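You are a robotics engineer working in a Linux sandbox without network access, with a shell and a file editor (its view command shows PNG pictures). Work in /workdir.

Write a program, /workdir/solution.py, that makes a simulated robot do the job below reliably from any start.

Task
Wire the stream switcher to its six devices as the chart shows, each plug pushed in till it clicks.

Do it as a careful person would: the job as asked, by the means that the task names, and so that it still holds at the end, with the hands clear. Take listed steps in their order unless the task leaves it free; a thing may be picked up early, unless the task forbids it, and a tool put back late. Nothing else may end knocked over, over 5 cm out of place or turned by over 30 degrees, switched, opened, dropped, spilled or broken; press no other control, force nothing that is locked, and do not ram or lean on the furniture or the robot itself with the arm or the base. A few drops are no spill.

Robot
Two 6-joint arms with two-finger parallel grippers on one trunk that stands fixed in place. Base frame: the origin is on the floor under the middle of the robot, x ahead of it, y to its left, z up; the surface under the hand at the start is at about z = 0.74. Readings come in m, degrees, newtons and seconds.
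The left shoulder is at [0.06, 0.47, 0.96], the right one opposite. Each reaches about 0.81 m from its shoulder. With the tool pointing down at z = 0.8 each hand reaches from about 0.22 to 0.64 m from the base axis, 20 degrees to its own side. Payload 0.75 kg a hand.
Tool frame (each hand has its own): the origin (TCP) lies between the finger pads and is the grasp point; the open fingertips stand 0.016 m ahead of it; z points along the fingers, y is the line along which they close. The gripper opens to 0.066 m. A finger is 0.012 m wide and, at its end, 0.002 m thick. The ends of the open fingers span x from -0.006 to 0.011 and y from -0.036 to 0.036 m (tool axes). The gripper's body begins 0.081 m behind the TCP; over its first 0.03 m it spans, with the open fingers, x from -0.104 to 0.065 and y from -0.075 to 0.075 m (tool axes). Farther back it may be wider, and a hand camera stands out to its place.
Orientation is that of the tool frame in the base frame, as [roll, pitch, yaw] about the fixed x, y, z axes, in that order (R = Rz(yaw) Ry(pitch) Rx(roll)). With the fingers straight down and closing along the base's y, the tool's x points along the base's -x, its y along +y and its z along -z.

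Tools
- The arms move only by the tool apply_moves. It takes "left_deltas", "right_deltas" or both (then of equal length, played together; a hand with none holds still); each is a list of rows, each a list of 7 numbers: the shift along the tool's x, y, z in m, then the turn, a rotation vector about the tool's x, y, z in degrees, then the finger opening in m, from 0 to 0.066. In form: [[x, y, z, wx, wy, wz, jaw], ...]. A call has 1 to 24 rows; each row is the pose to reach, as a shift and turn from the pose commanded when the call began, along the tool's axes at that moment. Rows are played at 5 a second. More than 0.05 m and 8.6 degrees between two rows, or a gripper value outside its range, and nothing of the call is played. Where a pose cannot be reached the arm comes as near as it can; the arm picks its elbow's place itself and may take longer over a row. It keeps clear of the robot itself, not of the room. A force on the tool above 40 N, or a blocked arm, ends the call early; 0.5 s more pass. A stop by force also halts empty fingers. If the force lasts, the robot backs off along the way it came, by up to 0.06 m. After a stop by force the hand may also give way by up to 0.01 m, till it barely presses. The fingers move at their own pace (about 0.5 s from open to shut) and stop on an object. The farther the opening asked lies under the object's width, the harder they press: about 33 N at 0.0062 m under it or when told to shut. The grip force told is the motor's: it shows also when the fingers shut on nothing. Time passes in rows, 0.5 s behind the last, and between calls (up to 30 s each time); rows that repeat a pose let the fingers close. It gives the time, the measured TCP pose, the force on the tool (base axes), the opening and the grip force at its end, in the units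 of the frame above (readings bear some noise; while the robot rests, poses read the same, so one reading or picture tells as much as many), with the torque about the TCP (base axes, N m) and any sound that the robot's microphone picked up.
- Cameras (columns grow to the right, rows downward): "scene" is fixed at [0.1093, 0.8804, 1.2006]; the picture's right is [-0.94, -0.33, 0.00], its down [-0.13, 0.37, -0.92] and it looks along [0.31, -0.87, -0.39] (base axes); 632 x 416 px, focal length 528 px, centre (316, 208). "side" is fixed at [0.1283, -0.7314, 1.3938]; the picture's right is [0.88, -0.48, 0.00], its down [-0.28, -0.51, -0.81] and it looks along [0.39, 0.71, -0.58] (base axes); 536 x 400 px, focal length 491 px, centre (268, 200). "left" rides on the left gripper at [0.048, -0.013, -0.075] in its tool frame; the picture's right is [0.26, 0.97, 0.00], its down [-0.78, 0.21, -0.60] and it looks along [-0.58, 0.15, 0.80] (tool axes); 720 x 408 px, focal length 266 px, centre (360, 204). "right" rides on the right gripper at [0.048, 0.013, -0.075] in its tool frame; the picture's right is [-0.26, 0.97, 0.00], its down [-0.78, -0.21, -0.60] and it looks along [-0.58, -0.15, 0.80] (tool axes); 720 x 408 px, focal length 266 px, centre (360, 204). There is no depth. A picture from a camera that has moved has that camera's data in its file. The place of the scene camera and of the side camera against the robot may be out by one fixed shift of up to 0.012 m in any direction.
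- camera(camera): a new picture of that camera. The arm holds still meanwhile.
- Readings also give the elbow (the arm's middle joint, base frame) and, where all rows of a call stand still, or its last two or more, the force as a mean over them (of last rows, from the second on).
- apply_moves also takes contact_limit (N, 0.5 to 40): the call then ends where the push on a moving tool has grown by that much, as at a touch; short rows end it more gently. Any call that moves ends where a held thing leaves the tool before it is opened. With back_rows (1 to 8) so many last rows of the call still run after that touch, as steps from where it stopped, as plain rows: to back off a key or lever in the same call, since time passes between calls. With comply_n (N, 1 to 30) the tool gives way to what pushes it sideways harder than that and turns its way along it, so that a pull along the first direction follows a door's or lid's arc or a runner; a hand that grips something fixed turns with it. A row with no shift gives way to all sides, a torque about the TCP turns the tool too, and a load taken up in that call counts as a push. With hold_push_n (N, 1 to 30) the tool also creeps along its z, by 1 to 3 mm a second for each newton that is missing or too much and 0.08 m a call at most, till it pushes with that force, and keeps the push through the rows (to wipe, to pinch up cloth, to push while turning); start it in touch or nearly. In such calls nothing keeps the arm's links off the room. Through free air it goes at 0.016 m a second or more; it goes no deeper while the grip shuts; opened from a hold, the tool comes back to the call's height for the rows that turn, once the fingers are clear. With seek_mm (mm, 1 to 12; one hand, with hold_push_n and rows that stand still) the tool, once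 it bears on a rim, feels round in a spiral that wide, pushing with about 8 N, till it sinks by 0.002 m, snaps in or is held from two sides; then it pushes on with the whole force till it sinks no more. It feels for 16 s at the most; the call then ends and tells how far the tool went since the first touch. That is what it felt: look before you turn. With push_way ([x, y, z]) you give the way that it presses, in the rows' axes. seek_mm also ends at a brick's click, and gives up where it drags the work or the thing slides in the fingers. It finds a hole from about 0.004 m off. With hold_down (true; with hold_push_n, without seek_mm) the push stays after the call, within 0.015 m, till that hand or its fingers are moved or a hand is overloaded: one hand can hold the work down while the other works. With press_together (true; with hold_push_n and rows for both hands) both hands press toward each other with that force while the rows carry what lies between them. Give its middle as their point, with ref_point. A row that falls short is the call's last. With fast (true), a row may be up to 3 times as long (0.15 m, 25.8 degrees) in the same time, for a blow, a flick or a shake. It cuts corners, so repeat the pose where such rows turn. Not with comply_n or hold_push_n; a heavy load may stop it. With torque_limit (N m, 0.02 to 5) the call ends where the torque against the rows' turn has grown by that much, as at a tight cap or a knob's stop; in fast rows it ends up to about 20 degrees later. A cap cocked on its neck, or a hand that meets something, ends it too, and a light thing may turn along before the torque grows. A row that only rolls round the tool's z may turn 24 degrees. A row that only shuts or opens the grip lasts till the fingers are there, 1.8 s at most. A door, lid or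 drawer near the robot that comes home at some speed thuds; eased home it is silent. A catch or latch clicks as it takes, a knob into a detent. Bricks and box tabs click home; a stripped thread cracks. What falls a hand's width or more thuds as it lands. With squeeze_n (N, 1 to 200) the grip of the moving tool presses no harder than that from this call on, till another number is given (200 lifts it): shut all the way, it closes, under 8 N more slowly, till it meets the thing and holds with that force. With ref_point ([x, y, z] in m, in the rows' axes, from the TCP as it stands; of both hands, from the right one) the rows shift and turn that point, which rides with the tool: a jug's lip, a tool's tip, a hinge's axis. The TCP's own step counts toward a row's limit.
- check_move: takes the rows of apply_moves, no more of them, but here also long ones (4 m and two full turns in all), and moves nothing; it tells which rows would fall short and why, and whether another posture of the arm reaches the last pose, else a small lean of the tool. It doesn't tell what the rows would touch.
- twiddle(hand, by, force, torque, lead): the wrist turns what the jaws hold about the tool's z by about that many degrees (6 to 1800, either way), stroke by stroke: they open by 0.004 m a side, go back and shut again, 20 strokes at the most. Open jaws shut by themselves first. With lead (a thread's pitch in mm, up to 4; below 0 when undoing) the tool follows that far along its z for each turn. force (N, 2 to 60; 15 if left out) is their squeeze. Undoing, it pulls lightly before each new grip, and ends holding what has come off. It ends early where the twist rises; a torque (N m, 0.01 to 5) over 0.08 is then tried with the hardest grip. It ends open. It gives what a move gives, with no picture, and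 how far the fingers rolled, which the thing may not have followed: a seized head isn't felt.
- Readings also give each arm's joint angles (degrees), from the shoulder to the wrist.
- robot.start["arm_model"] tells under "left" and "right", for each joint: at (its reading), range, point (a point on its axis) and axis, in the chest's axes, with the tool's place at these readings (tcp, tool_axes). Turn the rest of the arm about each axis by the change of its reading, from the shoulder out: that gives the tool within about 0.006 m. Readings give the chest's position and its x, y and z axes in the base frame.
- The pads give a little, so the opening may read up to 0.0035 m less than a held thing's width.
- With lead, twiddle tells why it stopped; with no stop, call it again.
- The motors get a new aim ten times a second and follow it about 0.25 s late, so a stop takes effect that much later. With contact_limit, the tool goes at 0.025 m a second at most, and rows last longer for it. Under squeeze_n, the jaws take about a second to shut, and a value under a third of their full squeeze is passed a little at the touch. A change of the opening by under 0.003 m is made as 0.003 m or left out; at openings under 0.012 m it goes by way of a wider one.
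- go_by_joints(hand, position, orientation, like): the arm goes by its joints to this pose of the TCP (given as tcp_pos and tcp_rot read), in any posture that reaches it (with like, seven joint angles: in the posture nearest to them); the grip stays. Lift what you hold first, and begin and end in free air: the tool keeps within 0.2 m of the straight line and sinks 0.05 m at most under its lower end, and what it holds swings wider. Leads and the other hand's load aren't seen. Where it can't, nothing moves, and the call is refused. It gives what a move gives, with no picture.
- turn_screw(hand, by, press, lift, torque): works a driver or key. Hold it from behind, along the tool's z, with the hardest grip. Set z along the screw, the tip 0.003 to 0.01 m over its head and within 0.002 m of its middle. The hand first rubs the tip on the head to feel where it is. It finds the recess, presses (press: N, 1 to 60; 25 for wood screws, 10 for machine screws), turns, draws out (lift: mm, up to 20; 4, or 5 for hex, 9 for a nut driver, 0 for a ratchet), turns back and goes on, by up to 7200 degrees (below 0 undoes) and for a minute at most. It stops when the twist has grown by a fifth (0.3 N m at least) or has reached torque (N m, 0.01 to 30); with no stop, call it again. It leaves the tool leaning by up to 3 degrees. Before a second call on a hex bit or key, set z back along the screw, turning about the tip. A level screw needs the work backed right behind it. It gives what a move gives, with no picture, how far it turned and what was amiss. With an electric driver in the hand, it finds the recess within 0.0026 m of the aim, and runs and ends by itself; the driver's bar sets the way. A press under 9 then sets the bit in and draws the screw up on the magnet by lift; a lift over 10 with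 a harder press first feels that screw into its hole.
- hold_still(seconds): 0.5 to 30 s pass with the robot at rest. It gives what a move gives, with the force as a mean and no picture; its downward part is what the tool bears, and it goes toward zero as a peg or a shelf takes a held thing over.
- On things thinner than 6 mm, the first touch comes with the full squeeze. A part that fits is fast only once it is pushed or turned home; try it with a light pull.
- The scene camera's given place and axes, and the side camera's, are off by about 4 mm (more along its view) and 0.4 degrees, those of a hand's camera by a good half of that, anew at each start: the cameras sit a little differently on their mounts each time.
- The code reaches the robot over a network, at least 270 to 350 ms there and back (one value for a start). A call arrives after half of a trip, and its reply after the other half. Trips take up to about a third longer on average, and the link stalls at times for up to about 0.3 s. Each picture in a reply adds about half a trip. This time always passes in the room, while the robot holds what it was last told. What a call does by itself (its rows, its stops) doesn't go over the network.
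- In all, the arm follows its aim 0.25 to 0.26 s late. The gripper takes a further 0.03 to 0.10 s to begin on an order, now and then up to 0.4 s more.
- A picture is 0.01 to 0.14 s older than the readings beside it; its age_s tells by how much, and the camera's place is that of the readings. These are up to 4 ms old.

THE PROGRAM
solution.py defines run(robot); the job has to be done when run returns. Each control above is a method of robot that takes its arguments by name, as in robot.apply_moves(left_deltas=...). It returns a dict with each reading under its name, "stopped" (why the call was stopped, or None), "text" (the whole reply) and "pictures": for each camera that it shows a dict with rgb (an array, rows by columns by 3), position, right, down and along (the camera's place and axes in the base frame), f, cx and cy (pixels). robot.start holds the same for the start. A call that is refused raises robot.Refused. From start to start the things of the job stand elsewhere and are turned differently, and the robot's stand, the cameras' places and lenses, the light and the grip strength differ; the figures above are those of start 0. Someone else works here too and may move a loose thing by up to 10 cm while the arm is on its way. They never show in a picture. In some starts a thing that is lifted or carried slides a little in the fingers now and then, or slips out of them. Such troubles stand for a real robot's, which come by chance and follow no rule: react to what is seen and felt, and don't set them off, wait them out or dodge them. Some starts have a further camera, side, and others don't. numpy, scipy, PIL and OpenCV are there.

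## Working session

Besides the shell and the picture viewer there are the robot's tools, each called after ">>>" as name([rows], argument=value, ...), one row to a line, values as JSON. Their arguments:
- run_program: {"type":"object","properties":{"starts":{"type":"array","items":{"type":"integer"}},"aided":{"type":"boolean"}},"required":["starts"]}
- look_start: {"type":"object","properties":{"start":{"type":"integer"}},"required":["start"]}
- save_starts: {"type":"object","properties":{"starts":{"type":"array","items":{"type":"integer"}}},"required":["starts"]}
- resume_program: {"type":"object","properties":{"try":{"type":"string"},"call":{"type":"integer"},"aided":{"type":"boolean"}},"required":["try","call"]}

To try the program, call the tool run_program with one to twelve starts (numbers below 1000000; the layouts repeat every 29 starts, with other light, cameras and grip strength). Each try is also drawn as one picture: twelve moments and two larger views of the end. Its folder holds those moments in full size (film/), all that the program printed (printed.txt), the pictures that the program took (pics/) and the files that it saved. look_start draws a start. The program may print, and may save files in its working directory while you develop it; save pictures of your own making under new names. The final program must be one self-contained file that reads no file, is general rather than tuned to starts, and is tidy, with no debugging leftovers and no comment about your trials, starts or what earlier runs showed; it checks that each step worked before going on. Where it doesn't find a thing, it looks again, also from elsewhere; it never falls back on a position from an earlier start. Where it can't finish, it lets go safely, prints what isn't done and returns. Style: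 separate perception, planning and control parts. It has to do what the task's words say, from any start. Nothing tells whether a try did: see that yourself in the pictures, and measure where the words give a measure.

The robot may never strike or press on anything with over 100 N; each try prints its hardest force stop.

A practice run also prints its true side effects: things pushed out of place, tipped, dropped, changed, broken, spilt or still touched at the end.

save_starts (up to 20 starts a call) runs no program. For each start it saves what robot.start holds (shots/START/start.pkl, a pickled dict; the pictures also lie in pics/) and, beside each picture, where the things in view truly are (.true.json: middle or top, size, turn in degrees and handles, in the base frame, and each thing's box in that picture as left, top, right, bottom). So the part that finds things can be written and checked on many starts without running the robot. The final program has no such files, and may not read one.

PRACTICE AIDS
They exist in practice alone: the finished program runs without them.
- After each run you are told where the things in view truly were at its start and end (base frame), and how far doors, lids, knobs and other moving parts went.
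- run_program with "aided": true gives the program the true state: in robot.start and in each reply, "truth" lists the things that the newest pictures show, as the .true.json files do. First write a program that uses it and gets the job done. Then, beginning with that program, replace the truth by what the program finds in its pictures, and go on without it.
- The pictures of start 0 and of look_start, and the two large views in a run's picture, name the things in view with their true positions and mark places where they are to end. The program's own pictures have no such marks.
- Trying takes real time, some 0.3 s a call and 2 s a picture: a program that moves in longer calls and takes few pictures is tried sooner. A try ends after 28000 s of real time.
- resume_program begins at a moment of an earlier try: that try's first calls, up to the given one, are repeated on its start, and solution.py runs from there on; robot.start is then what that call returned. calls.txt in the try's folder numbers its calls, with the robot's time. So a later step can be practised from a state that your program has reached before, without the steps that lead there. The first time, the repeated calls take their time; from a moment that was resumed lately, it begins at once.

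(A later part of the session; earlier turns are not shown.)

```bash
cd /workdir && wc -l src/*.py && cat dev/mk.sh && cat src/p9*.py
```

```text
   156 src/p1_geometry.py
    85 src/p2_things.py
   186 src/p3_edges.py
   272 src/p4_survey.py
   430 src/p5_plugs.py
   336 src/p6_planning.py
   196 src/p7_arm.py
   349 src/p8_plugging.py
   309 src/p9_job.py
  2319 total
#!/bin/bash
cd /workdir; cat src/p*.py $1 dev/hooks.py > solution.py; python3 -m py_compile solution.py


# ---------------------------------------------------------------- the job

class Scout:
    """Moves the hands' cameras about to find the boxes and the plugs, with one arm out at a time."""

    # Views of the row of boxes: how far beside the switcher, height over the table, lean and heading (degrees).
    ROW_VIEWS = ((0.08, 0.16, 20, 0), (0.20, 0.16, 20, 0), (0.33, 0.16, 12, 0), (0.21, 0.12, 30, -15),
                 (0.10, 0.11, 38, 10))
    MORE_ROW_VIEWS = ((0.44, 0.15, 8, 0), (0.26, 0.13, 20, 0), (0.38, 0.13, 10, -10), (0.02, 0.13, 35, 0))

    def __init__(self, rig, table):
        self.rig, self.survey, self.table = rig, rig.survey, table
        self.busy = None

    def park(self, hand):
        self.rig.arms[hand].anchor(tool_at(0.30, SIDE[hand] * 0.33, TABLE + 0.24))

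    def arm(self, hand):
        """One arm to work with; the other gets out of its way."""
        if self.busy not in (None, hand):
            self.park(self.busy)
        self.busy = hand
        return self.rig.arms[hand]

    def over(self, x, y, hand=None, height=0.17):
        """An arm brought to where its camera looks down on a place."""
        arm = self.arm(hand or (self.busy if abs(y) < 0.03 else "left" if y > 0 else "right"))
        arm.anchor(view_over(self.survey, arm.hand, x, y, height))
        return arm

    def view_table(self, x, y, hand=None, height=0.17):
        self.table.update(self.over(x, y, hand, height).look())

    def view_row(self, hand, views):
        """Look for the boxes; returns how many of the views bore out the arm's fix."""
        arm, survey, side, agreed = self.arm(hand), self.survey, SIDE[hand], 0
        for aside, height, lean, heading in views:
            x, y, _ = survey.part("switcher") if survey.known else (0.52, 0.02, 0)
            pose = view_pose(survey, hand, min(0.46, x - 0.07), y + side * aside, height, lean * DEG, side * heading * DEG)
            with suppress(Stopped):
                arm.move(pose, jaw=0.0)
            arm.rest()
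            sight = arm.look()
            fits = max(sight.fits.values(), default=0) > 0.85
            if fits or hand not in survey.locked and survey.lock(sight):
                survey.discover(sight, [box for box in BOXES if box not in survey.known])
            agreed += fits
        with suppress(Stopped):
            arm.move(raised(arm.pose, 0.04), jaw=OPEN)
        return agreed

    def take_bearings(self, hand):
        """Fix an arm on the row of boxes; a fix that the other views do not bear out is taken back."""
        survey = self.survey
        before = survey.estimate, survey.known, survey.locked
        for views in (self.ROW_VIEWS, self.ROW_VIEWS[::-1] + self.MORE_ROW_VIEWS, self.MORE_ROW_VIEWS[::-1] * 2):
            survey.estimate, survey.known, survey.locked = deepcopy(before)
            if self.view_row(hand, views) >= 2:
                return True
        return False

    def look_round(self):
        """Find the boxes and the plugs; tells whether both arms have their bearings."""
        survey = self.survey
        for hand, arm in self.rig.arms.items():
            self.park(hand)
            survey.fit_fingers(arm.look())
        for hand in HANDS:
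            if not self.take_bearings(hand):
                return False
            x, y, _ = survey.part("switcher")
            asides = SIDE[hand] * np.arange(0.06, SIDE[hand] * y + 0.46, 0.15)
            for distance, aside in [*product([0.09], asides), *product([0.21], asides[::-1])]:
                self.view_table(x - distance, aside, hand)
        for hand, shift in product(reversed(HANDS), (0, 0.03)):
            if len(survey.known) < len(BOXES):
                self.view_row(hand, np.add(self.MORE_ROW_VIEWS, (shift, shift / 2, 0, 0)))
        return True

    def search(self, colour, near, attempt):
        """Look for a lead's missing plugs, beginning near a place; tells whether all are found."""
        x, y, _ = self.survey.part("switcher")
        views = [(x - distance, y + aside + 0.04 * (attempt % 3))
                 for distance, aside in product((0.07, 0.18), np.arange(-0.48, 0.45, 0.12))]
        for view in sorted(views, key=lambda view: length(view - near)):
            self.view_table(*view, None, (0.17, 0.13)[attempt % 2])
            if len(self.table.loose[colour]) == self.table.wanted(colour):
                return True
        return False

    def view_socket(self, box, colour):
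        """The plug in a socket, or None; and whether the socket is seen to be open."""
        survey = self.survey
        arm = self.over(*survey.socket(box, colour)[:2, 3])
        for lean, aside, height in ((20, 0, 0.115), (12, 0.025, 0.115), (28, -0.025, 0.115), (5, 0, 0.15)):
            x, y = survey.socket(box, colour)[:2, 3]
            arm.move(view_over(survey, arm.hand, x - 0.02, y + aside, height, lean * DEG))
            sight = arm.look()
            seat = seat_of(survey, sight, box, colour) if sight.fits.get(box, 0) > 0.6 else (None, False)
            if not any(seat) and (refind_by_plug(survey, sight, box, colour) or survey.refind(sight, box, 0.88)):
                seat = seat_of(survey, sight, box, colour)
            if any(seat):
                break
        return seat


class Job:
    """Plugs in one lead after another, then looks at every socket."""

    # After so many setbacks a lead waits for the others; after three times as many it is given up.
    PATIENCE = 7

    def __init__(self, robot):
        self.rig = Rig(robot)
        self.survey, self.table = self.rig.survey, Table(self.rig.survey)
        self.scout = Scout(self.rig, self.table)
        # Sockets whose plug has clicked; may have been pulled since; is to be looked at now; is to be looked at last.
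        self.home, self.tugged, self.doubtful, self.unchecked = set(), set(), set(), set()
        self.setbacks, self.presses, self.cleared = Counter(), Counter(), Counter()
        self.history = {colour: [] for colour in CHART}
        self.last_seen = {colour: np.array([0.42, 0.0]) for colour in CHART}

    def arm_for(self, step):
        """The arm for a step, which leaves nothing on the table or in the sockets sure."""
        self.table.doubt_all()
        self.unchecked = set(self.survey.filled)
        if step.grip.hand != self.scout.busy:
            self.scout.over(*middle_of(step.plug)[:2], step.grip.hand)
        return self.scout.arm(step.grip.hand)

    def perform(self, step):
        arm, colour, outcome = self.arm_for(step), step.plug.colour, "missed"
        try:
            if step.grip in CORD_GRIPS:
                outcome = "dragged"
                drag(arm, step)
                return
            grasp(arm, step)
            lift(arm, step.pull)
            self.table.forget(step.plug)
            outcome = "failed"
            if step.spot:
                lay_down(arm, step.spot)
                self.table.loose[colour].append(step.spot)
                outcome = "laid"
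            else:
                plugging = Plugging(arm, step.box)
                plugging.run()
                self.note_plugged((step.box, colour), plugging.clicked)
                outcome = "plugged"
        except Setback as setback:
            self.recover(arm, step, isinstance(setback, Caught))
        finally:
            self.history[colour].append((step.grip, outcome))
            self.setbacks[colour] += {"plugged": 0, "laid": 0.25, "dragged": 0.5}.get(outcome, 1)
            let_go(arm)

    def note_plugged(self, socket, clicked):
        self.survey.filled.add(socket)
        self.unchecked.add(socket)
        (self.home if clicked else self.doubtful).add(socket)

    def recover(self, arm, step, snagged):
        """Lay down a plug that is still held: on a free spot near by or, if it is caught, where it is."""
        if arm.held is None:
            return
        plug = shifted(arm.held, arm.pose)
        spot, (x, y, _) = flattened(plug), middle_of(plug)
        self.table.forget(step.plug)
        if not holds(arm, plug.colour):
            if step.box and length(tip_of(plug)[:3, 3] - self.survey.socket(step.box, plug.colour)[:3, 3]) < 0.035:
                self.note_plugged((step.box, plug.colour), False)
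                self.last_seen[plug.colour] = np.array([x, y])
                return
        else:
            with suppress(Setback):
                if not snagged:
                    spots = free_spots(self.table, plug, (y - 0.048, y + 0.048), (0.04, 0.06, 0.08))
                    _, spot = min(spots, key=lambda entry: entry[0] + min(pick_cost(self.survey, entry[1], step.grip), 20))
                    carry(arm, spot.pose)
                elif tip_of(plug)[0, 3] > self.survey.fronts(y) - 0.015:
                    spot = shifted(spot, frame((self.survey.fronts(y) - 0.025 - tip_of(plug)[0, 3], 0, 0)))
                lower(arm, spot)
        self.table.loose[plug.colour].append(spot)

    def check(self, socket):
        """Look at a plug that should be home; push it on if it is not, and note it if it is out."""
        box, colour = socket
        plug, is_open = self.scout.view_socket(box, colour)
        trusted = socket in self.home - self.tugged
        self.tugged.discard(socket)
        if plug is None:
            if is_open or not trusted:
                self.survey.filled.discard(socket)
                self.home.discard(socket)
                self.last_seen[colour] = self.survey.socket(box, colour)[:2, 3] - [0.04, 0]
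                self.setbacks[colour] += 1
            return
        gap = -place(inverse(self.survey.socket(box, colour)), plug.pose[:3, 3])[0]
        if gap > (1.8 + 0.2 * self.presses[socket]) * MM:
            self.home.discard(socket)
        elif self.presses[socket]:
            self.home.add(socket)
        if socket not in self.home and self.presses[socket] < 4:
            self.presses[socket] += 1
            self.doubtful.add(socket)
            self.press_home(plug, box, 14 if trusted else 24)

    def press_home(self, plug, box, force):
        pushes = plugging_costs(self.survey, box, plug.colour)
        if not pushes:
            return
        step = Step(plug, min(pushes, key=pushes.get), 5 * MM, 0, box, None)
        arm = self.arm_for(step)
        try:
            grasp(arm, step)
            plugging = Plugging(arm, box)
            plugging.finish(force)
            if plugging.clicked:
                self.home.add((box, plug.colour))
        finally:
            let_go(arm)

    def uncover(self, colour):
        """Draw a plug that is nowhere to be seen from under what covers it, by the cord from its lead's other end."""
        table = self.table
        for socket in [socket for socket in self.survey.filled if socket[1] == colour]:
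            plug, cord = far_end(trace_cord(table, Plug(colour, self.survey.socket(*socket), engaged=True)))
            step = Handling(table, plug, self.history[colour]).drag(cord)
            if step:
                self.last_seen[colour] = middle_of(step.spot)[:2]
                self.perform(step)
        table.doubt_all()

    def work_on(self, colour, later):
        """One step for a lead: find its plugs, clear the way of its cord, or bring a plug on."""
        table = self.table
        if len(table.loose[colour]) < table.wanted(colour):
            if not self.scout.search(colour, self.last_seen[colour], int(self.setbacks[colour])):
                self.setbacks[colour] += 1.5
                if not table.loose[colour]:
                    return self.uncover(colour)
        paths = [cord_path(self.survey, lead) for lead in (colour, *later)]
        moves = [move for lead in later for move in clearings(table, paths[0], lead)
                 if self.cleared[colour, lead] < 4]
        near = [plug for lead in later for plug in table.loose[lead] if is_endangered(paths[0], plug, 0.02)]
        stale = [plug for plug in table.loose[colour] + near + [move[0] for move in moves] if not table.is_fresh(plug)]
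        if stale:
            plug = min(stale, key=lambda plug: abs(middle_of(plug)[1] - self.rig.arms[self.scout.busy].pose[1, 3]))
            self.last_seen[plug.colour] = middle_of(plug)[:2]
            self.scout.view_table(*middle_of(plug)[:2])
            if not table.is_fresh(plug):
                table.forget(plug)
            return
        for plug, stretch in moves:
            self.cleared[colour, plug.colour] += 1
            step = Handling(table, plug).aside(stretch, paths[:1 + later.index(plug.colour)])
            if step:
                return self.perform(step)
        for plug, box in moves_of(table, colour):
            step = Handling(table, plug, self.history[colour]).to_socket(box)
            if step:
                return self.perform(step)
        self.setbacks[colour] += 2
        table.doubt_all()

    def advance(self):
        """Do the next thing that is due; tells whether there was any."""
        if self.rig.heard.pop("pop", 0):
            self.doubtful |= self.survey.filled
            self.tugged |= self.survey.filled
        rounds = {colour: self.setbacks[colour] // self.PATIENCE for colour, lead in CHART.items()
                  if self.table.wanted(colour) and lead.device in self.survey.known}
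        colours = [colour for colour in rounds if rounds[colour] == min(*rounds.values(), 2)]
        due = self.doubtful or not colours and self.unchecked
        with suppress(Setback):
            if due:
                here = self.rig.arms[self.scout.busy].pose[1, 3]
                socket = min(due, key=lambda socket: abs(self.survey.socket(*socket)[1, 3] - here))
                self.doubtful.discard(socket)
                self.unchecked.discard(socket)
                self.check(socket)
            elif colours:
                first, *later = lead_order(self.table, colours)
                self.work_on(first, later + [colour for colour in rounds if colour not in colours])
            else:
                return False
        return True

    def run(self):
        try:
            if self.scout.look_round():
                for _ in range(500):
                    if not self.advance():
                        break
        finally:
            for hand, arm in self.rig.arms.items():
                let_go(arm)
                with suppress(Setback):
                    self.scout.park(hand)
            for box, colour in SOCKETS:
                if (box, colour) not in self.home:
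                    print(f"Not done: the {colour} lead is not clicked into the {box}.")


def run(robot):
    Job(robot).run()
```

```bash
cd /workdir && cat src/p6*.py
```

```text
# ---------------------------------------------------------------- planning: grips

Grip = namedtuple("Grip", "hand lean back")

PINCH = MM * np.array([3.5, 0, 11])
FINGER_END = MM * np.array([8.4, 0, 16.5])
HAND_BODY = np.array(list(product(np.linspace(-0.104, 0.065, 8), (-0.075, 0, 0.075), (-0.081,))))
FINGER_FRONTS = MM * np.array([(x, side * y, z) for x, y, z in ((-2.5, 15, 17), (-11, 23, -3), (-20, 30, -23))
                               for side in (1, -1)])
LEANS = np.arange(10, 47, 3) * DEG
BEST_LEAN = 31 * DEG
# Distances from a plug's front at which it can be held, with what each costs.
BACKS = {18 * MM: 0, 24 * MM: 0.7, 12 * MM: 1, 28 * MM: 2}
GRIPS = [Grip(*grip) for grip in product(HANDS, LEANS, BACKS)]
CORD_GRIPS = [Grip(hand, lean * DEG, 0) for hand, lean in product(HANDS, (25, 10, 0, 40))]
CARRY_HEIGHT = TABLE + 55 * MM


def tool_at(x, y, z, lean=0.0, heading=0.0):
    return level((x, y, z), heading) @ leaning(lean)


def grip_pose(colour, grip):
    """The tool in the frame of a plug that it holds, with its fingers ending just over the plug's underside."""
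    turn = leaning(grip.lean)
    height = -CHART[colour].body[2] * MM / 2 + 1.5 * MM - place(turn, FINGER_END)[2]
    return frame((-grip.back - place(turn, PINCH)[0], 0, height)) @ turn


def hover_pose(pose, distance):
    return pose @ frame((0, 0, -distance))


def reach_margin(survey, hand, pose):
    """How far the joints are from their limits and the wrist from turning over; below 0 if out of reach."""
    chain = survey.chains[hand]
    joints, miss = survey.joints_for(hand, pose, chain.posture(pose))
    if miss > 0.5 * MM or abs(joints[5]) > 155 * DEG:
        return -1.0
    return min(chain.slack(joints), joints[4] - 10 * DEG, joints[3] + 110 * DEG, 55 * DEG - joints[3])


def within_reach(survey, hand, start, goal, margin=0.0):
    """The last pose in reach on the way from one pose to another."""
    poses = reversed(between(start, goal, 0.008))
    return next((pose for pose in poses if reach_margin(survey, hand, pose) > margin), start)


def is_clear(survey, pose):
    """Whether the hand stays over the table, the plugged-in leads and the boxes, and its fingers before the boxes."""
    body, fingers = place(pose, HAND_BODY), place(pose, FINGER_FRONTS)
    behind = body[:, 0] - survey.fronts(body[:, 1])
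    heights = np.select([behind > 0.025, behind > -0.008, behind > -0.06], [0.13, 0.058, 0.035], 0.015)
    return (body[:, 2] > TABLE + heights).all() and (fingers[:, 0] < survey.fronts(fingers[:, 1]) - 2 * MM).all()


def pose_cost(survey, hand, pose):
    margin = reach_margin(survey, hand, pose) if is_clear(survey, pose) else -1
    return np.inf if margin < 0 else 3 * max(0, 1 - margin / (6 * DEG)) ** 2


def grip_cost(grip):
    return BACKS.get(grip.back, 0) + ((grip.lean - BEST_LEAN) / (14 * DEG)) ** 2


def pick_cost(survey, plug, grip):
    pose = flattened(plug).pose @ grip_pose(plug.colour, grip)
    cost = pose_cost(survey, grip.hand, pose)
    return cost if np.isinf(cost) else max(cost, pose_cost(survey, grip.hand, hover_pose(pose, 0.05)))


def taking_pose(survey, grip, plug):
    """The pose at which the fingers meet a plug: level or, if it rests askew, as far askew as the hand can follow."""
    if plug.engaged:
        return seated(plug).pose
    flat, hold = flattened(plug), grip_pose(plug.colour, grip)
    rise = middle_of(plug)[2] - middle_of(flat)[2]
    pose = raised(flat.pose, rise * (rise > 2 * MM))
    tilt = untwist(inverse(pose) @ plug.pose)[3:5]
    if length(tilt) > 6 * DEG and plug.share > 0.85:
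        ends = FINGER_END + np.outer((1, -1), (0, body_width(plug.colour) / 2 + 5 * MM, 0))
        for share in (1, 0.8, 0.6, 0.4, 0.2):
            askew = pose @ MIDDLE @ frame(turn=np.r_[share * tilt, 0]) @ inverse(MIDDLE)
            askew = raised(askew, max(0, TABLE + MM - place(askew @ hold, ends)[:, 2].min()))
            if pose_cost(survey, grip.hand, askew @ hold) < 2:
                return askew
    return pose


def finite(costs):
    return {key: cost for key, cost in costs.items() if np.isfinite(cost)}


def plugging_costs(survey, box, colour):
    """The grips with which a plug can be pushed home in a box that may yet slide back, with their costs."""
    costs = {}
    for grip in GRIPS:
        home, before, behind = (survey.socket(box, colour) @ frame((x, 0, 0)) @ grip_pose(colour, grip)
                                for x in (0, -0.05, 0.015))
        cost = pose_cost(survey, grip.hand, home)
        if np.isfinite(cost):
            costs[grip] = (cost + grip_cost(grip) + pose_cost(survey, grip.hand, before)
                           + 2 * np.clip(1 - reach_margin(survey, grip.hand, behind) / (3 * DEG), 0, 3))
    return finite(costs)


def finger_room(obstacles, others, plug, back, width):
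    """The cost of what lies in the fingers' way or would be shut in between them, and the best gap to leave."""
    along = np.arange(-12, 7) * MM - back
    shut_in = taken(others, plug, along[4:-2], np.arange(MM - width / 2, width / 2, MM)).sum() / 9
    options = []
    for gap, cost in ((7 * MM, 0), (4 * MM, 0.3), (2 * MM, 1)):
        strip = width / 2 + np.arange(1.5 * MM, gap + 3.5 * MM, MM)
        options.append((cost + shut_in + taken(obstacles, plug, along, np.r_[strip, -strip]).sum() / 12, gap))
    return min(options)


def crowding(obstacles, plug):
    """The cost of laying a plug down where other things lie."""
    along = np.arange(-(BODY + BOOT) * MM, tip_length(plug.colour), 2 * MM)
    return 30 * taken(obstacles, plug, along, np.arange(-24, 25, 2) * MM).mean()


def pull_distance(obstacles, plug, back):
    """How far a plug has to be drawn back to come out from under the cords that cross it."""
    along = np.arange(-back, tip_length(plug.colour), MM)
    crossed = taken(obstacles, plug, along, np.arange(-3, 4) * MM).mean(0) > 0.4
    return along[-1] - along[crossed][0] + 5 * MM if crossed.sum() > 2 else 0.0


def view_pose(survey, hand, x, y, height, lean=0.0, heading=0.0):
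    """A pose for looking or, if it is out of reach, the nearest one on the way to it."""
    easy = tool_at(0.36, SIDE[hand] * max(0.27, SIDE[hand] * y), TABLE + height)
    return within_reach(survey, hand, easy, tool_at(x, y, TABLE + height, lean, heading), 2 * DEG)


def view_over(survey, hand, x, y, height=0.17, lean=0.0):
    """A pose from which the hand's camera looks down on a place."""
    x = np.clip(x - 0.05, 0.26, survey.part("switcher")[0] - 0.12 + 0.14 * lean)
    return view_pose(survey, hand, x, y, height, lean)


# ---------------------------------------------------------------- planning: where the leads go

# A plug is taken with a grip, with a gap beside it, drawn back by a pull and brought to a box or a spot.
# With a grip for cords, plug and spot stand for the pinched place on a cord and for where it is dragged.
Step = namedtuple("Step", "plug grip gap pull box spot")


def cord_path(survey, colour):
    """Points (x, y) along which a lead will lie once both its plugs are in."""
    sockets = [survey.socket(box, colour) for box in ("switcher", CHART[colour].device)]
    first, second = (place(socket, np.outer(np.linspace(0, -BODY - BOOT, 6), (MM, 0, 0)))[:, :2] for socket in sockets)
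    chord, share = second[-1] - first[-1], np.linspace(0, 1, 50)[:, None]
    depth = np.sqrt(3 / 16 * max((CORD * MM) ** 2 - chord @ chord, 0))
    return np.vstack([first, first[-1] + share * chord - 4 * share * (1 - share) * [depth, 0], second])


def is_within(path, plug):
    return path[:, 1].min() < middle_of(plug)[1] < path[:, 1].max()


def is_endangered(path, plug, margin=0.0):
    """Whether a lead that comes to lie along a path would cover a plug or sweep over it."""
    points = place(plug.pose, np.outer(np.linspace(-BODY * MM, tip_length(plug.colour), 6), (1, 0, 0)))[:, :2]
    if length(points[:, None] - path).min() < body_width(plug.colour) / 2 + 0.014 + margin:
        return True
    bow = path[6:-6][np.argsort(path[6:-6, 1])]
    return is_within(path, plug) and points[0, 0] < np.interp(points[0, 1], bow[:, 1], bow[:, 0])


def must_cross(path, other):
    inside = [path[:, 1].min() < y < path[:, 1].max() for y in other[[0, -1], 1]]
    return inside[0] != inside[1]


def clearings(table, path, colour):
    """A lead's plugs that should go aside before another lead is laid along a path, each with a stretch (y) to go to.

    Unless the two leads must cross, both plugs belong on one side of the path, or the leads get hooked.
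    """
    plugs = table.loose[colour]
    ys = np.array([middle_of(plug)[1] for plug in plugs])
    if len(plugs) < 2 or must_cross(path, cord_path(table.survey, colour)):
        return [(plug, (y - 0.084, y + 0.084)) for plug, y in zip(plugs, ys) if is_endangered(path, plug)]
    border = min(path[[0, -1], 1], key=lambda y: abs(y - ys.mean()))
    side = np.sign(ys.mean() - border)
    (near, near_plug), (far, far_plug) = sorted(zip(side * (ys - border), plugs), key=lambda entry: entry[0])
    moves = []
    if near < 0 or is_endangered(path, near_plug):
        moves.append((near_plug, border + side * np.array([0.034, max(0.046, far - 0.022)])))
    if moves and far < 0.08 or is_endangered(path, far_plug):
        moves.append((far_plug, border + side * np.array([max(0.085, far - 0.06), max(0.11, far + 0.06)])))
    return moves


def lead_order(table, colours):
    """The order of some leads in which the fewest plugs have to go aside or get behind cords, least of all taut ones."""
    harm = {}
    for first, later in permutations(colours, 2):
        path = cord_path(table.survey, first)
        tautness = np.ptp(path[:, 1]) / (CORD * MM)
        aside = sum(1 + 15 * abs(np.clip(middle_of(plug)[1], *sorted(stretch)) - middle_of(plug)[1])
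                    for plug, stretch in clearings(table, path, later))
        behind = sum(is_within(path, plug) for plug in table.loose[later]) * (0.2 + 4 * tautness ** 4)
        harm[first, later] = aside + behind + 10 * (table.wanted(later) < table.wanted(first))
    return min(permutations(colours), key=lambda order: sum(harm[pair] for pair in combinations(order, 2)))


def moves_of(table, colour):
    """A lead's loose plugs with their boxes, in the best order: short ways first, and none past the other plug."""
    plugs = sorted(table.loose[colour], key=lambda plug: -middle_of(plug)[1])

    def cost(move):
        start, end = middle_of(move[0])[1], table.survey.socket(move[1], colour)[1, 3]
        return abs(end - start) + any((middle_of(plug)[1] - start) * (end - middle_of(plug)[1]) > 0 for plug in plugs)

    boxes = table.open_sockets(colour)
    return sorted((zip if len(plugs) == len(boxes) else product)(plugs, boxes), key=cost)


class Handling:
    """Works out how one loose plug can be taken, and where it can be laid down."""

    def __init__(self, table, plug, history=()):
        """The history lists the grips used on this lead so far, each with what came of it."""
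        self.table, self.survey, self.plug = table, table.survey, plug
        self.recent = [outcome for _, outcome in history[-2:]]
        self.swing = (0, 0, 50, -50)[sum(outcome == "dragged" for _, outcome in history) % 4] * DEG
        self.others, obstacles = table.obstacles(plug, own_cord=False), table.obstacles(plug)
        self.rooms = {back: finger_room(obstacles, self.others, plug, back, body_width(plug.colour)) for back in BACKS}
        failed = [grip for grip, outcome in history if outcome in ("missed", "failed")]
        self.picks = finite({grip: pick_cost(self.survey, plug, grip) + self.rooms[grip.back][0]
                             + sum(0.9 for old in failed if old.back == grip.back and abs(old.lean - grip.lean) < 4 * DEG)
                             for grip in GRIPS})

    def step(self, grip, box=None, spot=None):
        pull = pull_distance(self.others, self.plug, grip.back)
        return Step(self.plug, grip, self.rooms[grip.back][1], pull, box, spot)

    def drag(self, cord, dearest=np.inf):
        """The step that draws the plug into the open by its cord, unless it costs more than so much."""
        pinches, seen = [], self.table.cords[self.plug.colour] * self.table.seen
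        for distance, here in cord:
            room, gap = finger_room(self.others, self.others, here, 0, CORD_WIDTH * MM)
            cost = room + 15 * (distance - 0.04) + max(0, abs(heading_of(here.pose)) - 1)
            if cost < dearest and distance < 0.22 and cord_likeness(seen, here) > 0.3:
                pinches += [(cost + pick_cost(self.survey, here, grip) + grip_cost(grip) / 8, distance, here, grip, gap)
                            for grip in CORD_GRIPS]
        for cost, distance, here, grip, gap in sorted(pinches, key=lambda pinch: pinch[0])[:20]:
            spot = self.drag_end(here, distance, grip) if cost < dearest else None
            if spot:
                return Step(here, grip, gap, 0, None, spot)
        return None

    def drag_end(self, here, distance, grip):
        """Where a pinched cord is best drawn to, so that its plug trails into a free place."""
        colour, heading, ends = here.colour, heading_of(here.pose), []
        fixed = [place(self.survey.socket(*socket), (-(BODY + BOOT) * MM, 0, 0))
                 for socket in self.survey.filled if socket[1] == colour]
        for way, pull in product(np.arange(-90, 91, 15) * DEG, (0.045, 0.07, 0.095, 0.13)):
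            x, y, _ = end = place(level(here.pose[:3, 3], way), (-pull, 0, 0))
            span = (self.plug.pose[:3, 3] - end)[:2]
            trailing = lying(colour, *end[:2] + distance * span / length(span), np.arctan2(span[1], span[0]))
            if (length(span) > distance + 0.025 and x > 0.265 and trailing.pose[0, 3] > self.survey.fronts(y) - 0.18
                    and all(length(end - point) + distance < 0.39 for point in fixed)):
                bends = abs(way - self.swing) + abs(way - heading) / 2
                spot = lying(colour, x, y, heading + np.clip(way / 2 - heading, -70 * DEG, 70 * DEG))
                ends.append((crowding(self.others, trailing) + bends + 10 * pull, spot))
        ends.sort(key=lambda end: end[0])
        return next((spot for _, spot in ends if pick_cost(self.survey, spot, grip) < 3), None)

    def to_socket(self, box):
        """The next step toward a socket: into the open, to a spot where a better grip takes over, or straight there."""
        pushes = plugging_costs(self.survey, box, self.plug.colour)
        easiest = min(self.picks.values(), default=np.inf)
        if not self.picks or self.recent != ["dragged"] * 2:
            drag = self.drag(trace_cord(self.table, self.plug), easiest - 4 + 8 * (self.recent == ["missed"] * 2))
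            if drag or not self.picks:
                return drag
        direct = {grip: self.picks[grip] + pushes[grip] for grip in self.picks if grip in pushes}
        grip = min(direct, key=direct.get, default=None)
        if pushes and (grip is None or direct[grip] > easiest + min(pushes.values()) + 4 and "laid" not in self.recent):
            return self.relay(box, sorted(pushes, key=pushes.get)[:2]) or grip and self.step(grip, box)
        return grip and self.step(grip, box)

    def relay(self, box, takers):
        """The step to a spot from which one of some grips can take the plug on, even if its cord turns it."""
        side, ends = SIDE[takers[0].hand], [middle_of(self.plug)[1], self.survey.socket(box, self.plug.colour)[1, 3]]
        stretch = min(*ends, 0.03 * side) - 0.05, max(*ends, 0.03 * side) + 0.05
        spots = [(cost + abs(heading), spot) for heading in (0, 20 * DEG * side)
                 for cost, spot in free_spots(self.table, self.plug, stretch, (0.05, 0.07, 0.09, 0.11, 0.13), heading)
                 if length(middle_of(spot) - middle_of(self.plug)) > 0.02]
        least = min(cost for cost, _ in spots)
        return (self.to_spot([spot for spot in spots if spot[0] < least + 4], takers, 30 * DEG)
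                or self.to_spot(spots, takers, 10 * DEG))

    def aside(self, stretch, paths):
        """The step to a spot within a stretch that is safe from the first of some paths, and if possible from all."""
        y = middle_of(self.plug)[1]
        others = np.array([middle_of(other)[1] for other in self.table.plugs() if other is not self.plug])
        spots = [(cost + sum(is_endangered(path, spot) for path in paths)
                  + 1.5 * ((others - y) * (spot.pose[1, 3] - others) > 0).sum(), spot)
                 for cost, spot in free_spots(self.table, self.plug, stretch, (0.015, 0.03, 0.045, 0.06))
                 if not is_endangered(paths[0], spot, 5 * MM)]
        return self.to_spot([spot for spot in spots if spot[0] < 4],
                            [Grip(hand, lean * DEG, 18 * MM) for hand, lean in product(HANDS, (31, 40))])

    def to_spot(self, spots, takers, turn=0.0):
        """The step to the cheapest of some spots at which one of some grips can take the plug, turned by so much."""
        firsts = sorted(self.picks, key=lambda grip: self.picks[grip] + grip_cost(grip) / 2)
        firsts = [grip for k, grip in enumerate(firsts) if all(grip[:2] != other[:2] for other in firsts[:k])]
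        for _, spot in sorted(spots, key=lambda entry: entry[0]):
            if any(self.can_take(spot, grip, turn) for grip in takers):
                for grip in firsts:
                    if pick_cost(self.survey, spot, grip) < 2:
                        return self.step(grip, spot=spot)
        return None

    def can_take(self, spot, grip, turn):
        side, (x, y) = SIDE[grip.hand], spot.pose[:2, 3]
        return all(pick_cost(self.survey, lying(spot.colour, x, y - 0.015 * side, heading_of(spot.pose) + by), grip) < 1.5
                   for by in {turn, -turn})


def free_spots(table, plug, stretch, distances, heading=0.0):
    """Spots within a stretch (y), with the tip some distances before the boxes, each with its cost."""
    obstacles, spots = table.obstacles(plug, own_cord=False), []
    for y, distance in product(np.linspace(*stretch, 2 + int(np.ptp(stretch) / 0.012)), distances):
        front = table.survey.fronts(y + np.array([-0.03, 0, 0.03])).min()
        spot = lying(plug.colour, front - tip_length(plug.colour) - distance, y, heading)
        cost = crowding(obstacles, spot) + 5 * abs(y - middle_of(plug)[1]) + 8 * abs(distance - np.median(distances))
        spots.append((cost, spot))
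    return spots
```

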